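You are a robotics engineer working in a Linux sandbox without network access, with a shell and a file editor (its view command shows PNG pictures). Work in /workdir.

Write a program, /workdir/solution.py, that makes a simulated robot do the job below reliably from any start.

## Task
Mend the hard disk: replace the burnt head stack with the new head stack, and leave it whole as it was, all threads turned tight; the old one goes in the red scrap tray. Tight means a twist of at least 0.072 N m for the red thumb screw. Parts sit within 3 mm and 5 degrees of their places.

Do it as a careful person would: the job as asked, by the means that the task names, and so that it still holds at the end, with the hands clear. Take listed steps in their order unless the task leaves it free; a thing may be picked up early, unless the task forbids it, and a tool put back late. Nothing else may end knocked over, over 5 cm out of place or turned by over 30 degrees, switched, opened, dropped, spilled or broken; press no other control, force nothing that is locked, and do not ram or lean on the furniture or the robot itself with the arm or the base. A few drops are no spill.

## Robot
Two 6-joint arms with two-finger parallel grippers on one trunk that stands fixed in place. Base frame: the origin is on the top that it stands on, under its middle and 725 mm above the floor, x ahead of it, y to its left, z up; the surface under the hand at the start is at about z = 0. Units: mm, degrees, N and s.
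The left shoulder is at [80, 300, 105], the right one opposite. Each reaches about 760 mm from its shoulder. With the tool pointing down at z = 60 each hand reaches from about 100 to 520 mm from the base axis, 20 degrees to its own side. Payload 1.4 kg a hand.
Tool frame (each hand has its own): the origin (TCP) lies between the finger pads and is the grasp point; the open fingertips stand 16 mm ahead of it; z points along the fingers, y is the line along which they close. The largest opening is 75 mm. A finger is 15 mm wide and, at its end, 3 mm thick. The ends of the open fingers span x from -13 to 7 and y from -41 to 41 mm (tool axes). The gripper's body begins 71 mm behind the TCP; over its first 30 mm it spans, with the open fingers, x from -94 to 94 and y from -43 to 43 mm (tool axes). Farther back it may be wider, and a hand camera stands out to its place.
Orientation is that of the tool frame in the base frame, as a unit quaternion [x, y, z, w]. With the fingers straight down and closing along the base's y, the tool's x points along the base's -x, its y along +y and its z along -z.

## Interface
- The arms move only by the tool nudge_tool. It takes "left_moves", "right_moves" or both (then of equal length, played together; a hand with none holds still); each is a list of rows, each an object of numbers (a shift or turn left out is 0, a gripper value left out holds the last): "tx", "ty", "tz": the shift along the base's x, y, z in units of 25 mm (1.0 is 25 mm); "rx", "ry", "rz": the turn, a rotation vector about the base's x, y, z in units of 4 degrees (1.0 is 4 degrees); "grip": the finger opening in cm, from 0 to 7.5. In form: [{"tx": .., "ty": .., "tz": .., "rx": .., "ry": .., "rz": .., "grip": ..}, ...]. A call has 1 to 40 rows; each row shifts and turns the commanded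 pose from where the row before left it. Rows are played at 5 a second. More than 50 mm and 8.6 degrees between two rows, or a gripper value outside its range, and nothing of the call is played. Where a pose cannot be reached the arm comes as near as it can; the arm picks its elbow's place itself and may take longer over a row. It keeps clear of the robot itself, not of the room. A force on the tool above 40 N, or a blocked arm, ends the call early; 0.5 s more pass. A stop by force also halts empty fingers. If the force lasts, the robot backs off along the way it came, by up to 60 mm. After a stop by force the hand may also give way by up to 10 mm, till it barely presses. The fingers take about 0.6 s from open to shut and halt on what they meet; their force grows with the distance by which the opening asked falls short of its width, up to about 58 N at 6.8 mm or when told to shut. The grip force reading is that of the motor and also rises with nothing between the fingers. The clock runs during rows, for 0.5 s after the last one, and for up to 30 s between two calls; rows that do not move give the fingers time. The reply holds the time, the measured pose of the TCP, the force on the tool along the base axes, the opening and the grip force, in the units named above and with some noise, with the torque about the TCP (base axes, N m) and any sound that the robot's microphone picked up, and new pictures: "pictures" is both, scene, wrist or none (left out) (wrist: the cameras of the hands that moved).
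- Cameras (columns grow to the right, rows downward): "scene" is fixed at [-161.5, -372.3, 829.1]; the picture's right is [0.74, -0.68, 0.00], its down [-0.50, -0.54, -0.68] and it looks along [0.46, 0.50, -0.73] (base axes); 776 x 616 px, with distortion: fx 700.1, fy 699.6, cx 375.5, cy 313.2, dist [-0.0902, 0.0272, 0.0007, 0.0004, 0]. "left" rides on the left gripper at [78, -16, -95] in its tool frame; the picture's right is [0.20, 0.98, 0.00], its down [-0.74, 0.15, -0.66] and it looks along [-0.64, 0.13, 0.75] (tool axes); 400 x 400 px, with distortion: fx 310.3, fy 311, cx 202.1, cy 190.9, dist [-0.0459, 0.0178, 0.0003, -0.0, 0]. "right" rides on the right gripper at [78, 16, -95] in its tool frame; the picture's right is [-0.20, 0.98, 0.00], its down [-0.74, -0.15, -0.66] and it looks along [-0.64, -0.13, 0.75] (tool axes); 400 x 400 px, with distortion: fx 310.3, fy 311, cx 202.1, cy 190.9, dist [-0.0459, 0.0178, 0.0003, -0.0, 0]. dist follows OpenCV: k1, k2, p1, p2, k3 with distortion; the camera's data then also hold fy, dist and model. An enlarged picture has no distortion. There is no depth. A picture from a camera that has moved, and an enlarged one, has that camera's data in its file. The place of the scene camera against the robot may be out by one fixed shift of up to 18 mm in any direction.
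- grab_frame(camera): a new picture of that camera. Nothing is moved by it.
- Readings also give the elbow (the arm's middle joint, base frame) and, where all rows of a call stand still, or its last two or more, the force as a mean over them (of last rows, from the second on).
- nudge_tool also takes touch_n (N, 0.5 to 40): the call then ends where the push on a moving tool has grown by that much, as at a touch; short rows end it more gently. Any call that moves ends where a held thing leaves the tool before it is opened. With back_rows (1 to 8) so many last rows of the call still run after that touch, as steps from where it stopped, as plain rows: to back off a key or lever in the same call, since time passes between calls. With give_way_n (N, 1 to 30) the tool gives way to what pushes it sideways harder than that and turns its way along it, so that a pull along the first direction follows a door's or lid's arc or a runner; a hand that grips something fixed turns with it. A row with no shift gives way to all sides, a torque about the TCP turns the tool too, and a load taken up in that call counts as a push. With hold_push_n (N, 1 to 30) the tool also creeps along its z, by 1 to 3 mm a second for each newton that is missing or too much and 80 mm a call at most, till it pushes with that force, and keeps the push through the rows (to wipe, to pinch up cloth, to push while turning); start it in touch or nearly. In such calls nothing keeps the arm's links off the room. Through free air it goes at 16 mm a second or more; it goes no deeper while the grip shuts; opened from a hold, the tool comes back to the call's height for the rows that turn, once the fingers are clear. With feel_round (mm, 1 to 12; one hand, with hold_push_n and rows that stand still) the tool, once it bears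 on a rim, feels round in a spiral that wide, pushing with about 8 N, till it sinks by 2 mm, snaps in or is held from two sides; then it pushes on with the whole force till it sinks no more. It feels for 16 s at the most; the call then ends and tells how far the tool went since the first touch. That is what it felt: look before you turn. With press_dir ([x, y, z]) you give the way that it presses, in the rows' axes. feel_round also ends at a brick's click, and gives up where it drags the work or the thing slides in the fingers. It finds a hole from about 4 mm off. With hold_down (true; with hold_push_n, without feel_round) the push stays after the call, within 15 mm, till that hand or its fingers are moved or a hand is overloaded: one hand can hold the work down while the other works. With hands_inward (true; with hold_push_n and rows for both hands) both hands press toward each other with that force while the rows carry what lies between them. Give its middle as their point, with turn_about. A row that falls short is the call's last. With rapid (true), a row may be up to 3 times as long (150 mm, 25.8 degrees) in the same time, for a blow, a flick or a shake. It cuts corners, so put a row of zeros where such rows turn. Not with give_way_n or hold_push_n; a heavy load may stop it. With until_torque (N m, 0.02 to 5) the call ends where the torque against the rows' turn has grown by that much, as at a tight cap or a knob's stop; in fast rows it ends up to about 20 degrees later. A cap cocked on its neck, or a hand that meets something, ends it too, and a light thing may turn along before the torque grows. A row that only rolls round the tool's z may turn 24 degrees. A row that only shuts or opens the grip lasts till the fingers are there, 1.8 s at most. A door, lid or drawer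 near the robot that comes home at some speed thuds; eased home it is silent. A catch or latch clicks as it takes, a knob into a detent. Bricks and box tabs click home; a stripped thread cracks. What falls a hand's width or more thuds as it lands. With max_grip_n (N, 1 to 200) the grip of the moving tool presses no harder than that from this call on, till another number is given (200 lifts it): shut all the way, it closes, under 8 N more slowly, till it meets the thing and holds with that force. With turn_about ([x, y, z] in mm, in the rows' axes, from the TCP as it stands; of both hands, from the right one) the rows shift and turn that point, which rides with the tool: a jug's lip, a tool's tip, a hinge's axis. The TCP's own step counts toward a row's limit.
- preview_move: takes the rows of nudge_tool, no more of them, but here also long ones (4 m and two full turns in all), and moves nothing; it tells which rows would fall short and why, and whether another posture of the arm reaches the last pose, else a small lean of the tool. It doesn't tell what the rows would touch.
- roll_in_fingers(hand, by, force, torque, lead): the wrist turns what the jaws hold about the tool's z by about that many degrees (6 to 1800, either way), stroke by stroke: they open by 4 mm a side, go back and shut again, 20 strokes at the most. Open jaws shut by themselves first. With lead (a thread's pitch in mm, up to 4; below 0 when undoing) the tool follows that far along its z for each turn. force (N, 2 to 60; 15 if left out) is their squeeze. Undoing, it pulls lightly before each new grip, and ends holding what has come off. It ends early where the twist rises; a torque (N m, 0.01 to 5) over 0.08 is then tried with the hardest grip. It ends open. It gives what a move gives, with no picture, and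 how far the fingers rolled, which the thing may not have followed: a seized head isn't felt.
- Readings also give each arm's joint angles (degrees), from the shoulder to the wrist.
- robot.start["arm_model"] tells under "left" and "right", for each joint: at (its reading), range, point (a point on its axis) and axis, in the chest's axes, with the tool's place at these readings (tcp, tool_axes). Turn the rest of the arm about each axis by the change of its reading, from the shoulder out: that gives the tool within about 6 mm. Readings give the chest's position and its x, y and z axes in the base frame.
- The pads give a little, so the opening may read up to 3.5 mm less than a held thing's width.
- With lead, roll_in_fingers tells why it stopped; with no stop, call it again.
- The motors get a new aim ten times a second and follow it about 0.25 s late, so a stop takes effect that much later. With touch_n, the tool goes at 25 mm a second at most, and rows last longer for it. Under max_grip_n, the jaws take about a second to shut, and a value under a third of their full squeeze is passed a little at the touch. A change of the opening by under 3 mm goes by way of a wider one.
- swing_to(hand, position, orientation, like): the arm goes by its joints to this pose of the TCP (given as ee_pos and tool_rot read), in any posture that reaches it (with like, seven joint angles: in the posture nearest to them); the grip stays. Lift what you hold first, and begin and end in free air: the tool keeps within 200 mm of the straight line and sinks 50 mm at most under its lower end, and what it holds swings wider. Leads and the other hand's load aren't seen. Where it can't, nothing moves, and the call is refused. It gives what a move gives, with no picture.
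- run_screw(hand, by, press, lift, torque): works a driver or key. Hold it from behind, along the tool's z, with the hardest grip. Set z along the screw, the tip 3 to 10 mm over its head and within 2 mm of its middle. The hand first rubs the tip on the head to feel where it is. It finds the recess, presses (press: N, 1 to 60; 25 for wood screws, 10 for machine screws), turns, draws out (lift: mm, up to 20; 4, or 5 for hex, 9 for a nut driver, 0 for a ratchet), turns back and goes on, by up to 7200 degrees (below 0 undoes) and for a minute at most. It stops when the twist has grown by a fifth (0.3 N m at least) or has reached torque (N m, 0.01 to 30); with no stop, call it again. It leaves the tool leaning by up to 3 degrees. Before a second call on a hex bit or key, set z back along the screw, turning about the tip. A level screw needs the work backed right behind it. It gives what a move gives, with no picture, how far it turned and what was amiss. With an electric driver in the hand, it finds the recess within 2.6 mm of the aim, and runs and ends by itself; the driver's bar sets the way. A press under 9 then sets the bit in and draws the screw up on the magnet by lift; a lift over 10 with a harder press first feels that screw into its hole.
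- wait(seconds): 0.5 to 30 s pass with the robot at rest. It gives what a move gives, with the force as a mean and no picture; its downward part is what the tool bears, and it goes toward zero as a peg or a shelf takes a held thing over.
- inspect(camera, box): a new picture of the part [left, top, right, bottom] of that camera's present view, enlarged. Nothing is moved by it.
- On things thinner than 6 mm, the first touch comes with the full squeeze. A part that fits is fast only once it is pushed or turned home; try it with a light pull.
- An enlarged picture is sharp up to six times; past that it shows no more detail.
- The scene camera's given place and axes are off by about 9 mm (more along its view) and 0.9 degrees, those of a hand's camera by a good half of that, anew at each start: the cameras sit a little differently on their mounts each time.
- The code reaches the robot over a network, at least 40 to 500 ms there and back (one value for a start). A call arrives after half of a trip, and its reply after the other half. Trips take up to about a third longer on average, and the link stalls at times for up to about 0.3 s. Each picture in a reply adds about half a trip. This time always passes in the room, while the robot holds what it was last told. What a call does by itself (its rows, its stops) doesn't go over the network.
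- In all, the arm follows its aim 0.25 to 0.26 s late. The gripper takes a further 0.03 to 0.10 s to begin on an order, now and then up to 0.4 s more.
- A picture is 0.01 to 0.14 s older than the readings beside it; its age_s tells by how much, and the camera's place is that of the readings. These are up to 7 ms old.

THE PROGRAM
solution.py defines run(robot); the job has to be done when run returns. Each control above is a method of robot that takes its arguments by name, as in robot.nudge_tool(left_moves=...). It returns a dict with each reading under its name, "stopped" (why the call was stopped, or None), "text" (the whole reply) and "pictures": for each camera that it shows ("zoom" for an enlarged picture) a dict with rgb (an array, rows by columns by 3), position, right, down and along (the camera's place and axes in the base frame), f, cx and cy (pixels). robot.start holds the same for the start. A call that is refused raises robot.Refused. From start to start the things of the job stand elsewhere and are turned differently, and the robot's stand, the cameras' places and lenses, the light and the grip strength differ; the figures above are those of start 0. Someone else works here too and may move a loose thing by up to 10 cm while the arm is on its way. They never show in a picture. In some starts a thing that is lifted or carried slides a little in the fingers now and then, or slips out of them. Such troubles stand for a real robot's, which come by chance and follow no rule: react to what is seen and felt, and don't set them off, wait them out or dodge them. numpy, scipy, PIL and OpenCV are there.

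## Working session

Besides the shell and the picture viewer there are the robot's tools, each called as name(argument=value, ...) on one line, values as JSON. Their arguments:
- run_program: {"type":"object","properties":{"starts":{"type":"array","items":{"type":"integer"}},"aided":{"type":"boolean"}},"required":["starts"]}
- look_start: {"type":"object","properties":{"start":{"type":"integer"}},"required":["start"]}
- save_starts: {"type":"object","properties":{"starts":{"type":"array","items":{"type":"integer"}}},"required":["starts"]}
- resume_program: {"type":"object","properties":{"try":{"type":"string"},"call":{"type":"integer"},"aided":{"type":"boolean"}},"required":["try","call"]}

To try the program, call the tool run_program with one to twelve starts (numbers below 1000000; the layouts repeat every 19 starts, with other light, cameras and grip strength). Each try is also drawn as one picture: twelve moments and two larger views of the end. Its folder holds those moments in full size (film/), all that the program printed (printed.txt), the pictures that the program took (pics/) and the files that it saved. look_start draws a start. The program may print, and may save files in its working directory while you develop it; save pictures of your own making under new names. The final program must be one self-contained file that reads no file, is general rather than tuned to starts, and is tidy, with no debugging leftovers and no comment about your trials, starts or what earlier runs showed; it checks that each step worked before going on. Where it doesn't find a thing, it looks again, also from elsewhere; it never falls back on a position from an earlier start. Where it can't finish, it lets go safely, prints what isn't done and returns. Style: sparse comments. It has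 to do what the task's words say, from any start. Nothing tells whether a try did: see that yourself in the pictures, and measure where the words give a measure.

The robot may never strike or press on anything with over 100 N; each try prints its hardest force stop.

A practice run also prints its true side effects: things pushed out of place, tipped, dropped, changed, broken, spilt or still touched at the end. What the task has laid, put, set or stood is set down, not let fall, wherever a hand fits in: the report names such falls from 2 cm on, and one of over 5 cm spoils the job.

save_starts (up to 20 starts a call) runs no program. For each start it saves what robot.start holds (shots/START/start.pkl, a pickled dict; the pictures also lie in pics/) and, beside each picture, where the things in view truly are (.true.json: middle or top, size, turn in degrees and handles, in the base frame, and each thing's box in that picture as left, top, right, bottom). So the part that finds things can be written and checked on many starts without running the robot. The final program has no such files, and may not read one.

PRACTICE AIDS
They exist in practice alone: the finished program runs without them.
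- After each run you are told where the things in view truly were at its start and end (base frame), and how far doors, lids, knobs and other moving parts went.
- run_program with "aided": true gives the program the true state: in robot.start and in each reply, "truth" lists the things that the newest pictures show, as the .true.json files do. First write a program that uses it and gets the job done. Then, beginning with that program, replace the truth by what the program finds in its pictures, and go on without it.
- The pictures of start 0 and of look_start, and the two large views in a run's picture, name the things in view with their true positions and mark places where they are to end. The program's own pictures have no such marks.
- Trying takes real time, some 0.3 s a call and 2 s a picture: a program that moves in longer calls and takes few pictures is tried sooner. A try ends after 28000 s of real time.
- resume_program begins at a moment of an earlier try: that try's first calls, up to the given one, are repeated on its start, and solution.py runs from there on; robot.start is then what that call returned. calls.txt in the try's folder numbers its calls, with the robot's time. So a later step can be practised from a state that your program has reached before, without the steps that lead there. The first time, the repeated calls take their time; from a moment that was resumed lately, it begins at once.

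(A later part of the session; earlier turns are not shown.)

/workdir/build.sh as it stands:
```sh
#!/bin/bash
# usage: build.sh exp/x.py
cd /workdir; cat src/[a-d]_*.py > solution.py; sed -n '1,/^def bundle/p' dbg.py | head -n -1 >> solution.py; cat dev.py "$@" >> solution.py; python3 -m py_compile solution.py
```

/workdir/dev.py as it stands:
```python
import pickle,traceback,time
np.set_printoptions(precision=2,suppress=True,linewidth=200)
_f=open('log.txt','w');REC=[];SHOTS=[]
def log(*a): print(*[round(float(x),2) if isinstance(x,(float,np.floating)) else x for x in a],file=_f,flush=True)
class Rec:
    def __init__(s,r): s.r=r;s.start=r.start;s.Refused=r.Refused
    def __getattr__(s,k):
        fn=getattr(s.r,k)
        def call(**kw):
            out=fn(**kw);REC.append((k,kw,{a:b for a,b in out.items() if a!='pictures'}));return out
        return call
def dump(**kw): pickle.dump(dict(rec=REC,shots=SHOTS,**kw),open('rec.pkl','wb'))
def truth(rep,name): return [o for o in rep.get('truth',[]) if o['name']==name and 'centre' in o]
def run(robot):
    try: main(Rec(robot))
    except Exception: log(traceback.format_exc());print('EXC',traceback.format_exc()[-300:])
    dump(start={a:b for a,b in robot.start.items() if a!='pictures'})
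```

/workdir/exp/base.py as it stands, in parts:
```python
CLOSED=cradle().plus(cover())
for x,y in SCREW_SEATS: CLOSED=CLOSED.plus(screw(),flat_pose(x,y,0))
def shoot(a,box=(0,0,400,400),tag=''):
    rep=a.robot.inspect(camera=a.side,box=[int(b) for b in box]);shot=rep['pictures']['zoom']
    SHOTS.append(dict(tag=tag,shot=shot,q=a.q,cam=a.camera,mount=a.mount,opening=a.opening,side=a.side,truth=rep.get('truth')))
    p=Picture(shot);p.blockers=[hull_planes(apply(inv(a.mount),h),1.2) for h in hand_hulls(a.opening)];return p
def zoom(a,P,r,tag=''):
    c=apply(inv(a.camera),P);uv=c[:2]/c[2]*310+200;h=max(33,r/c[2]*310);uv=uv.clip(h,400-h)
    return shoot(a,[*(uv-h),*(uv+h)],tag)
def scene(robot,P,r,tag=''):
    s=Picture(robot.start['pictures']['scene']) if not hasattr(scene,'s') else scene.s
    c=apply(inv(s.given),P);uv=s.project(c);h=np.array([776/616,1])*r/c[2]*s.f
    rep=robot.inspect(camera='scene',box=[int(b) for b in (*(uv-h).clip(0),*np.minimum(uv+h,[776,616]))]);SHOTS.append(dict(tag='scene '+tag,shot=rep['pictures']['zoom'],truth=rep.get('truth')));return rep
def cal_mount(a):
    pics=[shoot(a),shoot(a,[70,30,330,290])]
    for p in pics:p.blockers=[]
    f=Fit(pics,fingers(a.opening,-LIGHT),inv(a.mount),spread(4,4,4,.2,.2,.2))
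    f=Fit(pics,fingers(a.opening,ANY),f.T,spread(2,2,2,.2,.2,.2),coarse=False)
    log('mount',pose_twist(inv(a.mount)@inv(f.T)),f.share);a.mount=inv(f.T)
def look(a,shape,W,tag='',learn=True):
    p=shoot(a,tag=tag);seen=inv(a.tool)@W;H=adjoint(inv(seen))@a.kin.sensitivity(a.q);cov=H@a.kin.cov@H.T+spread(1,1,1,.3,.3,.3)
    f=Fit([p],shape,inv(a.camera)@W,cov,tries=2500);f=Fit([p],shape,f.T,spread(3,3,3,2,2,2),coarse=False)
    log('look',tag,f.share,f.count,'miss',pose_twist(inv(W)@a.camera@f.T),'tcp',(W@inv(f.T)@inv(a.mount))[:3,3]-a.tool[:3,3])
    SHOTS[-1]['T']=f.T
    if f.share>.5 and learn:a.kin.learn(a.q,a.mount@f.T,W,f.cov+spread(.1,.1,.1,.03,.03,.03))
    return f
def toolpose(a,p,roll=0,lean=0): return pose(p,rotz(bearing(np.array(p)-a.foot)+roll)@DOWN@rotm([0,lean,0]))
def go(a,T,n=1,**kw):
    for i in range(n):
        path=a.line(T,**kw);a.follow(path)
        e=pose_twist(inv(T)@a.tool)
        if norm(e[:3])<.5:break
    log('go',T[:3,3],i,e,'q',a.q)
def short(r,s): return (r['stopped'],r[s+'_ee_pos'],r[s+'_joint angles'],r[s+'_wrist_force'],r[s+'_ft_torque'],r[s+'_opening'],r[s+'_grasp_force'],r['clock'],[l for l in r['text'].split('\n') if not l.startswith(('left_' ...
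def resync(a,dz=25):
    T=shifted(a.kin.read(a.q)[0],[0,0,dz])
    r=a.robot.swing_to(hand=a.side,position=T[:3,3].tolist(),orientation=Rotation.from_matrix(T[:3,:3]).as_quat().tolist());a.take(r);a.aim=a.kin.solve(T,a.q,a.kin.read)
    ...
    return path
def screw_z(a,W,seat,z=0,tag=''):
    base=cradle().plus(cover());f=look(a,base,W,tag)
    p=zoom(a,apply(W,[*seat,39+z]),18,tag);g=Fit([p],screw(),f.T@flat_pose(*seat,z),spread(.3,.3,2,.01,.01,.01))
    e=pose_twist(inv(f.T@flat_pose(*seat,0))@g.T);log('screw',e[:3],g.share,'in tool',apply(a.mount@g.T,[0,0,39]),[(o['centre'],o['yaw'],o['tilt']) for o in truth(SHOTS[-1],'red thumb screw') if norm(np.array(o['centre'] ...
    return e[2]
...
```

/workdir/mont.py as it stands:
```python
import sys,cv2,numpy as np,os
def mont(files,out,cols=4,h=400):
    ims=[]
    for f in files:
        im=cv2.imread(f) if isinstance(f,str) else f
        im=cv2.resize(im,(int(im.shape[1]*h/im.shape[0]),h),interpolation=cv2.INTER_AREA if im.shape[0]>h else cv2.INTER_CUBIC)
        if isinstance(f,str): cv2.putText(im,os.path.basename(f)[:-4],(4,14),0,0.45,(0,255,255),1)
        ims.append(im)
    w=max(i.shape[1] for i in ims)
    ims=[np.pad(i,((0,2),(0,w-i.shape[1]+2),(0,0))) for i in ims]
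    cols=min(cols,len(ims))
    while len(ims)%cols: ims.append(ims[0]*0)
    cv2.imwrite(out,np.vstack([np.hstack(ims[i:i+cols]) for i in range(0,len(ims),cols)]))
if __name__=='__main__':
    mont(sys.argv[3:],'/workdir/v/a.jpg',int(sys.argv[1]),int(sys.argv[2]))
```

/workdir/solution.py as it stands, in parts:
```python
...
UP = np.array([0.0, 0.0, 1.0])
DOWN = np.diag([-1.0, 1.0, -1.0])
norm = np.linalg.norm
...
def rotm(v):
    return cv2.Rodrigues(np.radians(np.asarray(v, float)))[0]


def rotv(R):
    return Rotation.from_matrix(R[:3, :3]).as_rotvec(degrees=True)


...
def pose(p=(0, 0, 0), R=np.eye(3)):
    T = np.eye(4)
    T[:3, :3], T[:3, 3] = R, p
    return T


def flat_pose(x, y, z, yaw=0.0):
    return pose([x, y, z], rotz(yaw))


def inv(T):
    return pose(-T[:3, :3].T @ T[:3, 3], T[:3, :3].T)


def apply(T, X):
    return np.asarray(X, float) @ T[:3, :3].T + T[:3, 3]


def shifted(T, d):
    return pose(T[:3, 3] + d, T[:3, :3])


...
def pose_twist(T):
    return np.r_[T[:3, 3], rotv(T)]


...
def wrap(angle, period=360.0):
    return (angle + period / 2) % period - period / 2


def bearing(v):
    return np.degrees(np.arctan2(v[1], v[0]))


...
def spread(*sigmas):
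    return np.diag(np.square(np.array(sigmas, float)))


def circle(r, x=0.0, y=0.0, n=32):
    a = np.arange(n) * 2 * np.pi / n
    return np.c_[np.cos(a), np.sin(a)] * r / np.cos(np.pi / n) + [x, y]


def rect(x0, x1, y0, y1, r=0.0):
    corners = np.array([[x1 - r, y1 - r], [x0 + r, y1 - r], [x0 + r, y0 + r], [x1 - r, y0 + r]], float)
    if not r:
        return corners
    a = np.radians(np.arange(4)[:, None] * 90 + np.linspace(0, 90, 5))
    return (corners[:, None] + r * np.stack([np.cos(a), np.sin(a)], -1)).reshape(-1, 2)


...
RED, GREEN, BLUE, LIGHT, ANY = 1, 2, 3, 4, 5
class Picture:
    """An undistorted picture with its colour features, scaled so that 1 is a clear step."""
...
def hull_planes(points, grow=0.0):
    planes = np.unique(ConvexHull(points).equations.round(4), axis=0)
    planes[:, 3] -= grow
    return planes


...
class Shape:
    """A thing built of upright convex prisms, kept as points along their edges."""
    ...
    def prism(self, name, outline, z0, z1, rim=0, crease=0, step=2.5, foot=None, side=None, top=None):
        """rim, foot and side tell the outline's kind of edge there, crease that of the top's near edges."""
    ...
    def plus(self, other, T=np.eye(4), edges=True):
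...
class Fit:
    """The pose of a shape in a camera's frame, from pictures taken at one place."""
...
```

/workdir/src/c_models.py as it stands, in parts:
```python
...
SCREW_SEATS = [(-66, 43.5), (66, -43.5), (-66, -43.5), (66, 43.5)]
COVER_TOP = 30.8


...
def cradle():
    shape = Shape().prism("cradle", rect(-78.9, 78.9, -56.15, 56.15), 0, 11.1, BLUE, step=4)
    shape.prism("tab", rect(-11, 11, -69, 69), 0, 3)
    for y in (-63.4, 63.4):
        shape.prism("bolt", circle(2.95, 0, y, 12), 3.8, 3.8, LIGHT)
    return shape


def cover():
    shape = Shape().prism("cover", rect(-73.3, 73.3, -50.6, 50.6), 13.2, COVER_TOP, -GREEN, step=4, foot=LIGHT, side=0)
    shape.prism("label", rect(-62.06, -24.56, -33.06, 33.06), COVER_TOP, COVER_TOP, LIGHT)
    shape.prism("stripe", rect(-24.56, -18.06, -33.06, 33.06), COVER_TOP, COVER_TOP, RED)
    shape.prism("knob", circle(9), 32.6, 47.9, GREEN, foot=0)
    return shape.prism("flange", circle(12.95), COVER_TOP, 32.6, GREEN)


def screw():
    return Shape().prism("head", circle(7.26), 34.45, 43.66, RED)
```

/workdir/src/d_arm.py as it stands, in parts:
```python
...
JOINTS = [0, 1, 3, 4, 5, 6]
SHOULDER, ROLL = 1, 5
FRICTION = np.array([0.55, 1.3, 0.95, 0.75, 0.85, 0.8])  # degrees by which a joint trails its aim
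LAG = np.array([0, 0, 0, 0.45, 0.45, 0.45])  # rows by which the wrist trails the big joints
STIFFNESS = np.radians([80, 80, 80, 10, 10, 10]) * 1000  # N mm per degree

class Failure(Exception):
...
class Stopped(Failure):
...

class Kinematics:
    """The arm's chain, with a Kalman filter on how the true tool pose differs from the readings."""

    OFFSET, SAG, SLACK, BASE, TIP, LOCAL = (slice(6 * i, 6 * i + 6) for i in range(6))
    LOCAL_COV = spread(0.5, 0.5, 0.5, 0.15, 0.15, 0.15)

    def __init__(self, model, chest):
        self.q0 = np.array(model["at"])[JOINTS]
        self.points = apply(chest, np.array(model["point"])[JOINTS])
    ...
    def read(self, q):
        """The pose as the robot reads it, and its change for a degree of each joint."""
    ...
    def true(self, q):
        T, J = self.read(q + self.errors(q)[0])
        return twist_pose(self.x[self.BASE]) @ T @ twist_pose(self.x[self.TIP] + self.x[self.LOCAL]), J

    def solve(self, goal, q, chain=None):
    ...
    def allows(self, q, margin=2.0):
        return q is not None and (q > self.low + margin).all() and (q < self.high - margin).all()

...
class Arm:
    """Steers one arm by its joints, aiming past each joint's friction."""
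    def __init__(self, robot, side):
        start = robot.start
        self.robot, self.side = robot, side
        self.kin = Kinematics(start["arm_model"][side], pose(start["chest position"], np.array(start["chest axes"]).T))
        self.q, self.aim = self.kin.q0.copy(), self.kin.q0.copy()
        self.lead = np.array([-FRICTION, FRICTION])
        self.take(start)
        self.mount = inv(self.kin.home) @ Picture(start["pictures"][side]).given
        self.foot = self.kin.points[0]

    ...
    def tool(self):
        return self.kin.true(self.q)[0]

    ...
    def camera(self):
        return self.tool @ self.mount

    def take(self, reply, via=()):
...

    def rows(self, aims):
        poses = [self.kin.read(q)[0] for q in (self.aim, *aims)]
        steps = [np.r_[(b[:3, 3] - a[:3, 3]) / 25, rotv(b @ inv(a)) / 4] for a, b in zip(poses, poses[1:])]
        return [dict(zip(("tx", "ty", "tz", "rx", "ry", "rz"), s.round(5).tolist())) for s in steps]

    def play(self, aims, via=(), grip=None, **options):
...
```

View /workdir/v/a.jpg

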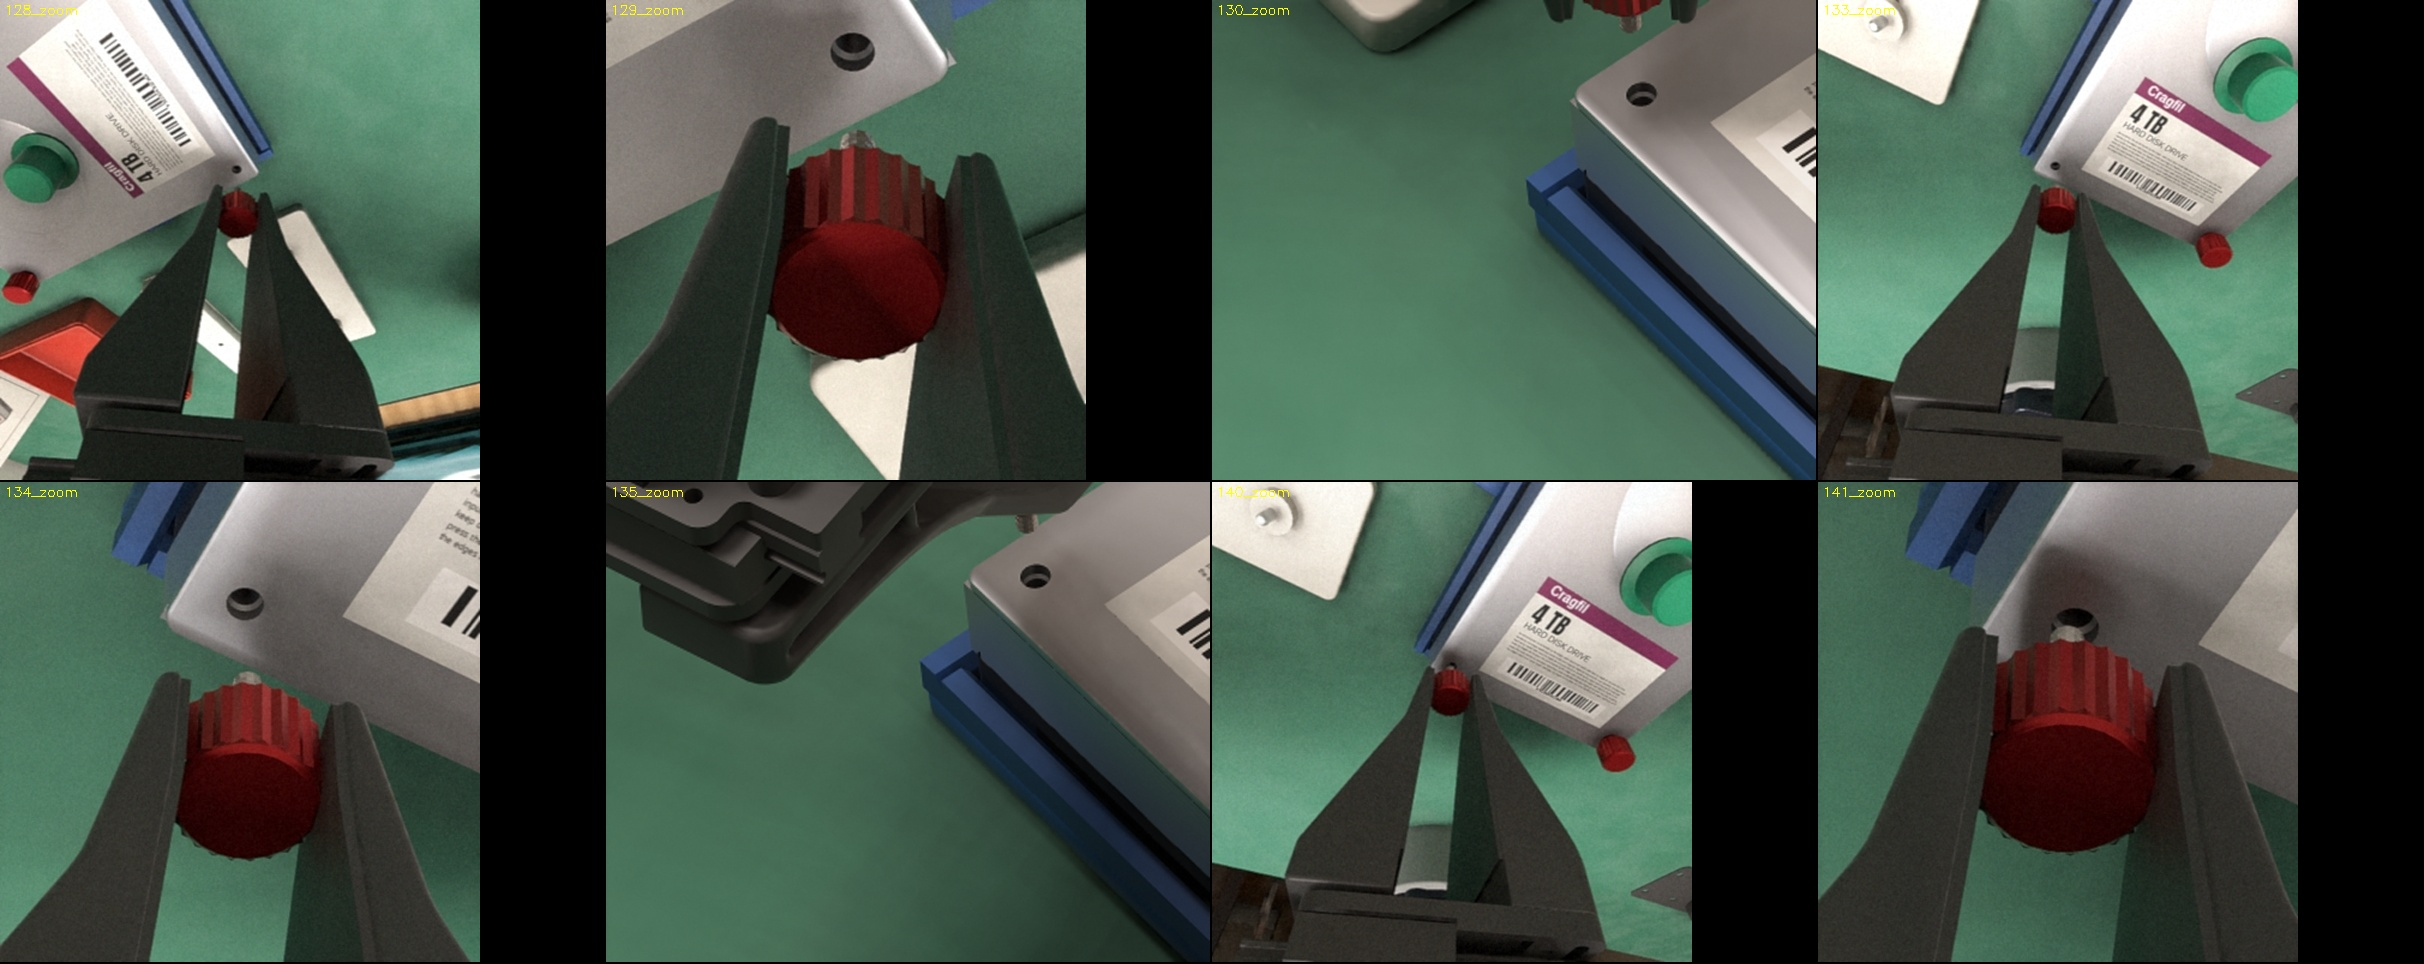

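```bash
cd /workdir && python3 -c "
import pickle
D=pickle.load(open('runs/011_start12/rec.pkl','rb'))
import collections
c=collections.Counter(l.split(':')[0][:60] for k,kw,r in D['rec'] for l in r['text'].split('\n'));print(c)
from mont import mont
ims=[]
for st in (3,6):
  D=pickle.load(open(f'runs/006_start{st}/cal.pkl','rb'));print(list(D),[p[0] for p in D['pics']])
  ims+=[p[3]['rgb'][:,:,::-1].copy() for p in D['pics'][1:5]]
mont(ims,'v/a.jpg',4,400)
"
```

```text
Counter({'clock': 60, 'left_ee_pos': 60, 'left_tool_rot': 60, 'left_wrist_force': 60, 'left_ft_torque': 60, 'left_opening': 60, 'left_grasp_force': 60, 'left_joint angles': 60, 'left_elbow': 60, 'right_ee_pos': 60, 'right_tool_rot': 60, 'right_wrist_force': 60, 'right_ft_torque': 60, 'right_opening': 60, 'right_grasp_force': 60, 'right_joint angles': 60, 'right_elbow': 60, "left joints allow a turn about the tool's z of": 60, 'chest position': 60, 'chest axes': 60, '0.97 times; it has an f, cx and cy of its own': 26, 'left_mean force': 12, 'right_mean force': 12, '4.64 times; it has an f, cx and cy of its own': 7, '4.59 times; it has an f, cx and cy of its own': 6, '4.60 times; it has an f, cx and cy of its own': 3, '4.53 times; it has an f, cx and cy of its own': 3, '14.90 times; it has an f, cx and cy of its own': 2, '4.55 times; it has an f, cx and cy of its own': 2, '4.34 times; it has an f, cx and cy of its own': 1, '3.63 times; it has an f, cx and cy of its own': 1, '4.38 times; it has an f, cx and cy of its own': 1, '4.75 times; it has an f, cx and cy of its own': 1, '4.65 times; it has an f, cx and cy of its own': 1})
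['pics', 'start'] ['disk', 'holder', 'stand', 'tray', 'stack', 's', 'sz', 'f1', 'f2', 'f20', 'fing', 'fing', 'fing', 'fing', 'fing', 'fing']
['pics', 'start'] ['disk', 'holder', 'stand', 'tray', 'stack', 's', 'sz', 'f1', 'f2', 'f20', 'fing', 'fing', 'fing', 'fing', 'fing', 'fing']
```

View /workdir/v/a.jpg

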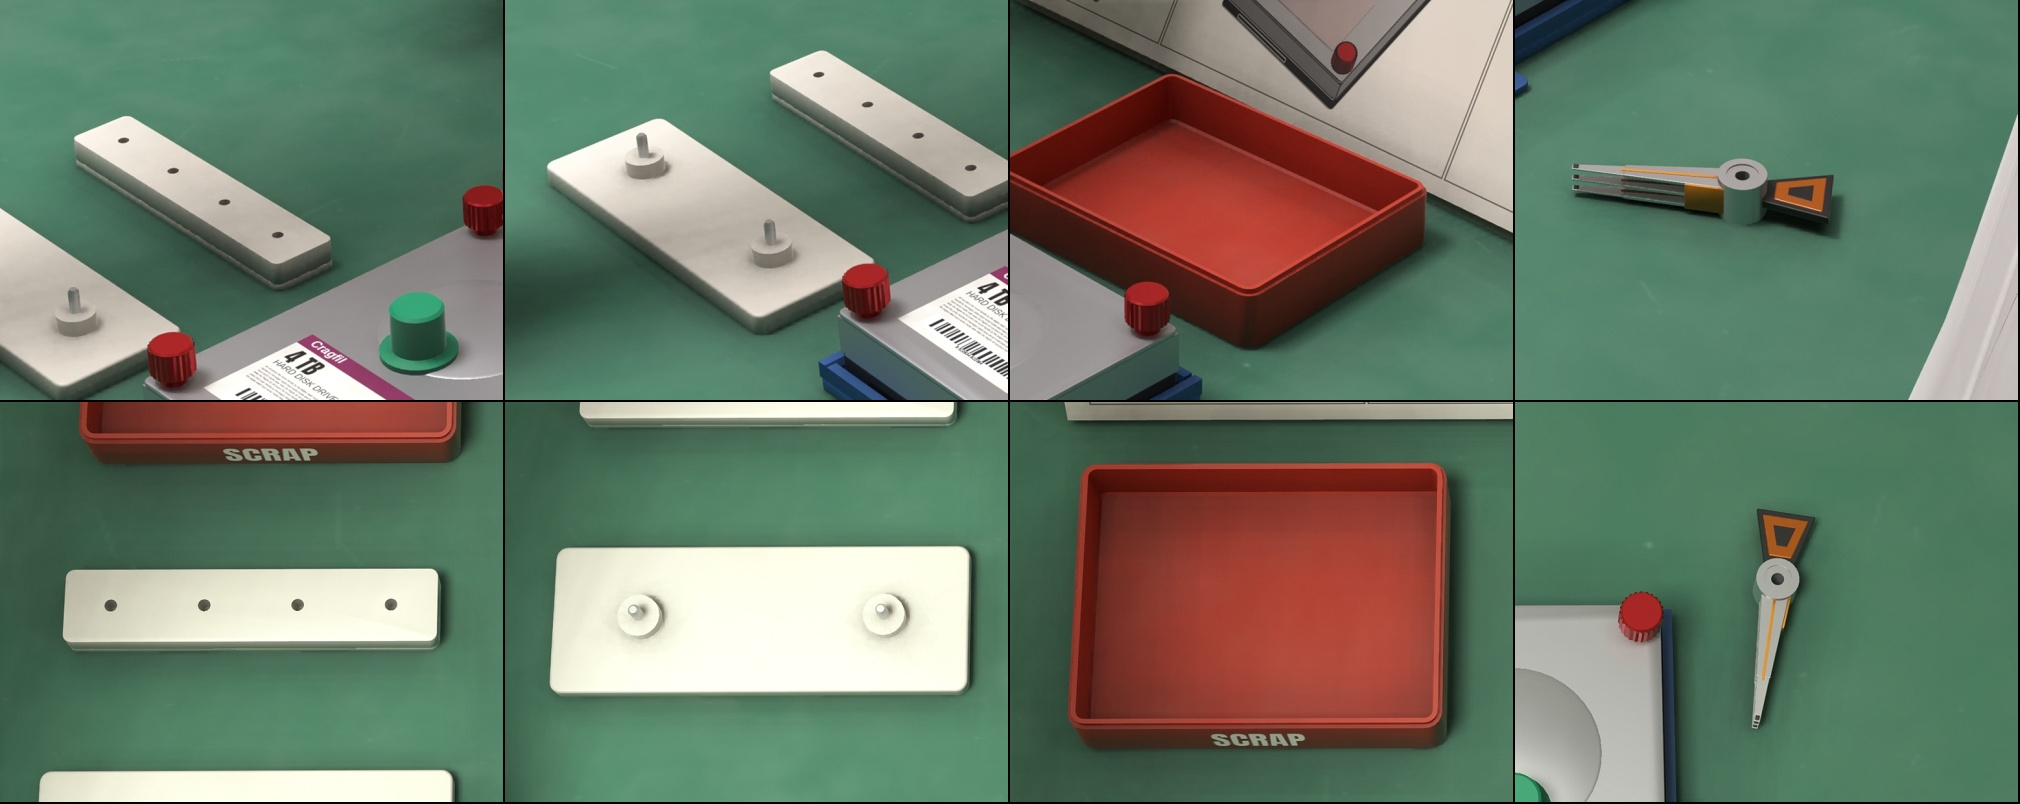

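```bash
cd /workdir && python3 - <<'E'
s=open('src/d_arm.py').read()
s=s[:s.index('    def rows(self, aims):')]
s+='''    def play(self, aims, via=(), **options):
        """Each aim is a set of joint angles, or a number for the fingers' opening."""
        rows, aim, last = [], self.aim, self.kin.read(self.aim)[0]
        for item in aims:
            if np.ndim(item) == 0:
                rows.append({"grip": float(item) / 10})
                continue
            aim, T = item, self.kin.read(item)[0]
            step = np.r_[(T[:3, 3] - last[:3, 3]) / 25, rotv(T @ inv(last)) / 4]
            if norm(step[:3]) > 1.95 or norm(step[3:]) > 2.1:
                options["rapid"] = True
            rows.append(dict(zip(("tx", "ty", "tz", "rx", "ry", "rz"), step.round(6).tolist())))
            last = T
        self.take(self.robot.nudge_tool(**{self.side + "_moves": rows}, **options), via)
        self.aim = aim
        if self.reply["stopped"]:
            self.aim, self.adrift = self.q, True
            raise Stopped(self.reply["stopped"])

    def leads(self, q):
        lead = self.lead.copy()
        lead[:, SHOULDER] *= norm((self.kin.read(q)[0][:3, 3] - self.foot)[:2]) / 320
        return lead

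    def leading(self, path, q, lean):
        """Aims that pull the joints along a path, and the pull that is left at its end."""
        aims = []
        for step, to in zip(np.diff([q, *path], axis=0), path):
            lean = np.where(abs(step) > 0.02, np.where(step > 0, *self.leads(to)[::-1]), lean)
            aims.append(to + lean + LAG * step)
        return aims, lean

    def follow(self, path, adapt=0.25):
        """Runs through joint angles, one set a row, and leaves each joint at rest within its friction."""
        start, end = self.q, path[-1]
        aims, lean = self.leading(path, start, self.aim - start)
        aims += [end + lean] * 2 + [end + self.leads(end).mean(0)]
        for i in range(0, len(aims), 40):
            self.play(aims[i:i + 40], path[:-2][i:i + 38])
        moved = np.flatnonzero(abs(end - [start, *path][-3:][0]) > 0.02)
        way = (lean[moved] > 0).astype(int)
        self.lead[way, moved] += adapt * (end - self.q)[moved].clip(-0.4, 0.4)
        self.lead = np.sign(self.lead) * abs(self.lead).clip(0.35 * FRICTION, 1.8 * FRICTION)

    def trace(self, poses, q=None):
        path = [self.q if q is None else q]
        for T in poses:
            path.append(self.kin.solve(T, path[-1]))
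            if not self.kin.allows(path[-1], 0):
                raise Failure("a pose is out of reach")
        return path[1:]

    def line(self, goal, speed=12.0):
        start = self.tool
        shift, spin = goal[:3, 3] - start[:3, 3], rotv(goal @ inv(start))
        shares = eased(max(norm(shift) / speed, norm(spin) / 12))
        return self.trace([pose(start[:3, 3] + s * shift, rotm(s * spin) @ start[:3, :3]) for s in shares])

    def move(self, goal, speed=12.0, adapt=0.25):
        self.follow(self.line(goal, speed), adapt)

    def posture(self, goal):
        """The joint angles for a pose, or None."""
        turn = np.sign(self.kin.axes[[0, ROLL], 2])
        out = bearing(goal[:3, 3] - self.foot)
        roll = wrap(bearing(-goal[:3, 0]) - out)
        q = self.kin.solve(goal, np.array([turn[0] * out, 20, 95, 65, 90, turn[1] * roll]))
        return q if self.kin.allows(q) else None

    def raised(self, q, height):
        for _ in range(3):
            T, J = self.kin.true(q)
            q = q + np.eye(6)[SHOULDER] * max(0, height - T[2, 3]) / J[2, SHOULDER]
        return q

    def travel(self, goal, height):
        """Up, over by the joints no lower than that height, and down."""
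        end = self.posture(goal)
        if end is None:
            raise Failure("a pose is out of reach")
        stops, path = [self.q, self.raised(self.q, height), self.raised(end, height), end], []
        for i, (a, b) in enumerate(zip(stops, stops[1:])):
            if i == 1 or abs(b - a).max() > 0.02:
                leg = [a + s * (b - a) for s in eased((abs(b - a) / PACE).max())]
                path += [self.raised(q, height) for q in leg] if i == 1 else leg
        self.follow(path)

    def fine_step(self, goal, point):
        """The turn of shoulder and wrist alone that takes a point of the tool and its heading to the goal."""
        T, J = self.kin.true(self.q)
        lever = T[:3, :3] @ point
        J = np.vstack([J[:3] + np.radians(np.cross(J[3:].T, lever)).T, J[5]])
        step = np.zeros(6)
        step[FINE] = np.linalg.solve(J[:, FINE], [*(apply(goal, point) - apply(T, point)), rotv(goal @ inv(T))[2]])
        return step, J

    def settle(self, goal, point, within, turn=2.0, height=None):
        """Trims the wrist till the shoulder alone would bring the point home; with `height`, does that too."""
        for _ in range(7):
            step, J = self.fine_step(goal, point)
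            off = abs(step) * norm(J[:3], axis=0) > [0, height or np.inf, 0, within, within, np.inf]
            off[ROLL] = abs(step[ROLL]) > turn
            if not off[ROLL]:
                step[FINE[:3]] += np.linalg.solve(J[:3, FINE[:3]], J[:3, ROLL] * step[ROLL])
                off[3:5] = abs(step[3:5]) * norm(J[:3, 3:5], axis=0) > within
            log(" settle", step * norm(J[:3], axis=0), self.lead[:, 3:].ravel())  # dev
            if not off.any():
                break
            self.follow([self.q + step * off], 0.6)

    def grip(self, width, force=None):
        self.play([width], **({} if force is None else {"max_grip_n": force}))


'''
s=s.replace('''STIFFNESS = np''','''PACE = np.array([5, 4, 6, 8, 8, 16])  # degrees a row
STIFFNESS = np''').replace('SHOULDER, ROLL = 1, 5','SHOULDER, ROLL, FINE = 1, 5, [1, 3, 4, 5]')
s=s.replace('''class Kinematics:''','''def eased(rows):
    """Shares of a way, one a row, with a gentle start and end."""
    count = int(rows) + 1
    return np.r_[[0.4][:count - 1], np.arange(1, count), count - 0.3, count] / count


class Kinematics:''').replace("self.foot = self.kin.points[0]","self.foot, self.adrift = self.kin.points[0], False")
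open('src/d_arm.py','w').write(s)
s=open('src/c_models.py').read()
s=s[:s.index('def screw')]+'''def screw():
    """Its origin is the tip."""
    return Shape().prism("head", circle(7.26), 11.45, 20.66, RED).prism("shaft", circle(1.75, n=12), 0, 11.45)


def holder():
    shape = Shape().prism("bar", rect(-64, 64, -13, 13, 3), 0, 11.8, -GREEN, step=3)
    for x in HOLDER_HOLES:
        shape.prism("hole", circle(2.1, x, 0, 16), 12, 12, -LIGHT)
    return shape


'''
s=s.replace('COVER_TOP = 30.8','COVER_TOP = 30.8\nHOLDER_HOLES = [-48, -16, 16, 48]')
open('src/c_models.py','w').write(s)
s=open('dev.py').read()
s=s.replace("out=fn(**kw);REC.append((k,kw,{a:b for a,b in out.items() if a!='pictures'}))","t=time.time();out=fn(**kw);REC.append((k,kw,{**{a:b for a,b in out.items() if a!='pictures'},'real':time.time()-t}))")
s=s.replace("    def __getattr__(s,k):\n","    def __reduce__(s): return (int,())\n    def __getattr__(s,k):\n")
s+='''def save_state(name,arms,**kw):
    pickle.dump(dict(arms=[{**{k:v for k,v in a.__dict__.items() if k not in('robot',)},'kin':a.kin.__dict__} for a in arms],**kw),open(name+'.pkl','wb'));log('CHECKPOINT',name,len(REC))
def load_state(path,robot,cls):
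    D=pickle.load(open(path,'rb'));arms=[]
    for d in D['arms']:
        a=cls.__new__(cls);a.__dict__.update(d);a.kin=Kinematics.__new__(Kinematics);a.kin.__dict__.update(d['kin']);a.robot=robot;arms.append(a)
    return arms,D
'''
open('dev.py','w').write(s)
s=open('exp/base.py').read()
s=s[:s.index('def go(')]+s[s.index('def short'):s.index('def resync')]
s=s.replace("CLOSED.plus(screw(),flat_pose(x,y,0))","CLOSED.plus(screw(),flat_pose(x,y,23))")
s+='''BASE=cradle().plus(cover());SCREW=screw();HOLDER=holder();GP=np.array([0,0,10.])
def screw_z(a,W,seat,z=0,tag=''):
    f=look(a,BASE,W,tag)
    p=zoom(a,apply(W,[*seat,39+z]),18,tag);g=Fit([p],SCREW,f.T@flat_pose(*seat,23+z),spread(.3,.3,2,.01,.01,.01))
    e=pose_twist(inv(f.T@flat_pose(*seat,23))@g.T);log('screw',e[:3],g.share,'in tool',apply(a.mount@g.T,[0,0,16]),[(o['centre'],o['yaw'],o['tilt']) for o in truth(SHOTS[-1],'red thumb screw') if norm(np.array(o['centre'][:2])-apply(W,[*seat,0])[:2])<20])
    return e[2]
def setup(robot):
    c=truth(robot.start,'hard disk cover')[0]['centre'];W=flat_pose(c[0],c[1],0)
    a=Arm(robot,'left');cal_mount(a)
    for d,roll in (([-10,20,100],0),([0,10,90],70),([-30,10,90],-70)):
        a.travel(toolpose(a,apply(W,d),roll),85);look(a,CLOSED,W)
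    return a,W
def on(a,P,roll,lean=0): return toolpose(a,P,roll,lean)@pose(-GP)
def ring(a,P,r0,r1,lean,q=None):
    return a.trace([on(a,P,r0+s*(r1-r0),lean) for s in eased(abs(r1-r0)/21)],q)
def stroke(a,P,r0,r1,force,lean=0):
    p1=ring(a,P-UP,r0,r1,lean);p2=ring(a,P+UP*.5,r1,r0,lean,p1[-1])
    a1,l1=a.leading(p1,a.q,a.aim-a.q);a2,l2=a.leading(p2,p1[-1],l1)
    a.play([0]+a1+[28]+a2+[p2[-1]+l2],(p1+p2)[:-2],max_grip_n=force)
    log('stroke',apply(a.tool,GP)-P,a.aim-a.q,a.reply['clock'])
def measure(a,shape,place,cov,pics,tag=''):
    f=Fit(pics,shape,inv(a.camera)@place,cov);f=Fit(pics,shape,f.T,cov,coarse=False);SHOTS[-1].setdefault('fits',{})[tag]=f.T
    log(' measure',tag,f.share,f.count,pose_twist(inv(place)@a.camera@f.T),np.sqrt(np.diag(f.cov)));return a.camera@f.T
def unscrew(a,W,seat):
    P=apply(W,[*seat,39]);a.grip(28)
    for lean in (0,-4,-8,-12):
        ok=[r for r in range(-130,131,5) if a.kin.allows(a.posture(on(a,P+UP*5,r,lean)),4)]
        if len(ok)>46 and np.ptp(ok)==5*len(ok)-5:break
    r0,r1=ok[0],ok[-1];log('range',lean,r0,r1)
    a.travel(on(a,P+UP*20,0,lean),75);look(a,BASE,W);a.move(on(a,P+UP*3,0,lean));a.follow(ring(a,P+UP,0,r0,lean));look(a,BASE,W)
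    a.settle(on(a,P,r0,lean),GP,.7,height=.6);turned=0
    while turned<2150:
        stroke(a,P+UP*turned/720,r0,r1,25,lean);turned+=r1-r0
    z=screw_z(a,W,seat,3);P=P+UP*z
    a.settle(on(a,P,r0,lean),GP,.5,height=.6);a.grip(0,25);a.follow(ring(a,P,r0,20,lean),0)
    a.move(shifted(a.tool,UP*16),3,0);return pose([0,0,26],DOWN)
def to_holder(a,held,H,x):
    a.travel(toolpose(a,apply(H,[x,0,12+26+25])),85)
    for k,dz in enumerate((3,2,2,2,2,2,2)):
        pics=[shoot(a,tag='h'),zoom(a,apply(a.tool,[0,0,20]),22,'hz')]
        held=inv(a.tool)@measure(a,SCREW,a.tool@held,spread(1.5,.3,1.5,.3,1,.01),pics[1:],'screw')
        for p in pics:p.blockers+=[hull_planes(apply(inv(a.mount)@held,c),1) for c in SCREW.corners]
        H=measure(a,HOLDER,H,spread(4,4,1.5,.3,.3,3) if k==0 else spread(1,1,1,.3,.3,1),pics,'holder')
        mouth=apply(H,[x,0,12]);goal=shifted(a.tool,mouth-apply(a.tool,held[:3,3]))
        if k==0: a.move(shifted(goal,UP*3));continue
        a.settle(goal,held[:3,3],.25)
        step,J=a.fine_step(goal,held[:3,3]);e=np.eye(6)[1];d=step[1]-3/J[2,1]
        a.follow([a.q+e*d*s for s in eased(4)],0);rel=apply(a.tool,held[:3,3])-mouth;log('peck',k,rel)
        if rel[2]<-1.5:break
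        a.move(shifted(goal,UP*2.5))
    a.move(shifted(goal,-UP*10),3,0);log('down',apply(a.tool,held[:3,3])-mouth);a.grip(26);zoom(a,mouth+UP*8,22,'in');log([(o['centre'],o['tilt']) for o in truth(SHOTS[-1],'red thumb screw')+truth(SHOTS[-1],'screw holder')])
    a.move(shifted(a.tool,UP*20));return H
'''
open('exp/base.py','w').write(s)
E
cat > exp/e12.py <<'E'
def main(robot):
    a,W=setup(robot);o=truth(robot.start,'screw holder')[0];H=flat_pose(*o['centre'][:2],0,o['yaw']);scene.s=Picture(robot.start['pictures']['scene'])
    for seat,x in zip(SCREW_SEATS,HOLDER_HOLES):
        held=unscrew(a,W,seat);H=to_holder(a,held,H,x);save_state('s%d'%x,[a],W=W,H=H)
    K=apply(W,[0,0,41]);a.grip(34);T=pose(K,DOWN)@pose(-GP)
    a.travel(shifted(T,UP*22),75);look(a,BASE,W);a.move(T);a.settle(T,GP,.5,height=.6);save_state('knob',[a],W=W,H=H);a.grip(0,40);log('knob',a.opening);look(a,BASE,W,'knob')
    a.move(shifted(a.tool,UP*30),3,0);shoot(a,tag='cover up');scene(robot,K,110,'cover up');log(truth(SHOTS[-1],'hard disk cover'),truth(SHOTS[-1],'hard disk body'),a.tool[:3,3])
    T=shifted(T,[-60,-135,-13.2]);a.move(shifted(T,UP*45),20);shoot(a,tag='cover up');a.move(shifted(T,-UP),5,0);log(a.tool[:3,3]-T[:3,3]);a.grip(75);a.move(shifted(a.tool,UP*45));shoot(a,tag='cover down')
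    a.travel(toolpose(a,apply(W,[0,230,90])),85);save_state('open',[a],W=W,H=H)
    scene(robot,apply(W,[0,0,15]),90,'open');scene(robot,apply(W,[-40,0,15]),55,'open')
    for roll in (-110,-55,0,55,110):
        for d in ([-40,-10,60],[0,0,90]):
            a.travel(toolpose(a,apply(W,d),roll),60);look(a,cradle(),W,'open',False);zoom(a,apply(W,[-45,-15,20]),45,'openz')
    log(*SHOTS[-1]['truth'])
    a.grip(60);save_state('seen',[a],W=W,H=H)
E
./build.sh exp/base.py exp/e12.py; cat > exp/t0.py <<'E'
import os;os.chdir('/tmp');exec(open('/workdir/solution.py').read())
class R: start=pickle.load(open('/workdir/shots/12/start.pkl','rb'))
for side in('left','right'):
  a=Arm(R,side)
  for r in (250,400,440,467):
    P=a.foot*[1,1,0]+[r,0,44]
    for lean in(0,-4,-8,8):
        ok=[r for r in range(-130,131,5) if a.kin.allows(a.posture(on(a,P,r,lean)),4)];print(side,r,lean,len(ok),ok[:1],ok[-1:])
a.q=a.posture(on(a,P-[100,0,0],-120));p=ring(a,P-[100,0,0],-120,125,0);aims,l=a.leading(p,a.q,0*a.q)
print([norm(rotv(a.kin.read(x)[0]@inv(a.kin.read(y)[0]))).round(1).item() for x,y in zip([a.q]+aims,aims)])
E
python3 exp/t0.py
```

```text
left 250 0 49 [-120] [120]
left 250 -4 49 [-120] [120]
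left 250 -8 47 [-115] [115]
left 250 8 51 [-125] [125]
left 400 0 47 [-115] [115]
left 400 -4 47 [-115] [115]
left 400 -8 47 [-115] [115]
left 400 8 36 [-120] [120]
left 440 0 44 [-115] [115]
left 440 -4 47 [-115] [115]
left 440 -8 47 [-115] [115]
left 440 8 22 [-120] [120]
left 467 0 18 [-115] [115]
left 467 -4 34 [-115] [115]
left 467 -8 47 [-115] [115]
left 467 8 16 [-120] [120]
right 250 0 49 [-120] [120]
right 250 -4 49 [-120] [120]
right 250 -8 47 [-115] [115]
right 250 8 51 [-125] [125]
right 400 0 47 [-115] [115]
right 400 -4 47 [-115] [115]
right 400 -8 47 [-115] [115]
right 400 8 36 [-120] [120]
right 440 0 44 [-115] [115]
right 440 -4 47 [-115] [115]
right 440 -8 47 [-115] [115]
right 440 8 22 [-120] [120]
right 467 0 18 [-115] [115]
right 467 -4 34 [-115] [115]
right 467 -8 47 [-115] [115]
right 467 8 16 [-120] [120]Traceback (most recent call last):
  File "/workdir/exp/t0.py", line 9, in <module>
    a.q=a.posture(on(a,P-[100,0,0],-120));p=ring(a,P-[100,0,0],-120,125,0);aims,l=a.leading(p,a.q,0*a.q)
                                            ~~~~^^^^^^^^^^^^^^^^^^^^^^^^^^
  File "<string>", line 693, in ring
  File "<string>", line 546, in trace
Failure: a pose is out of reach
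```

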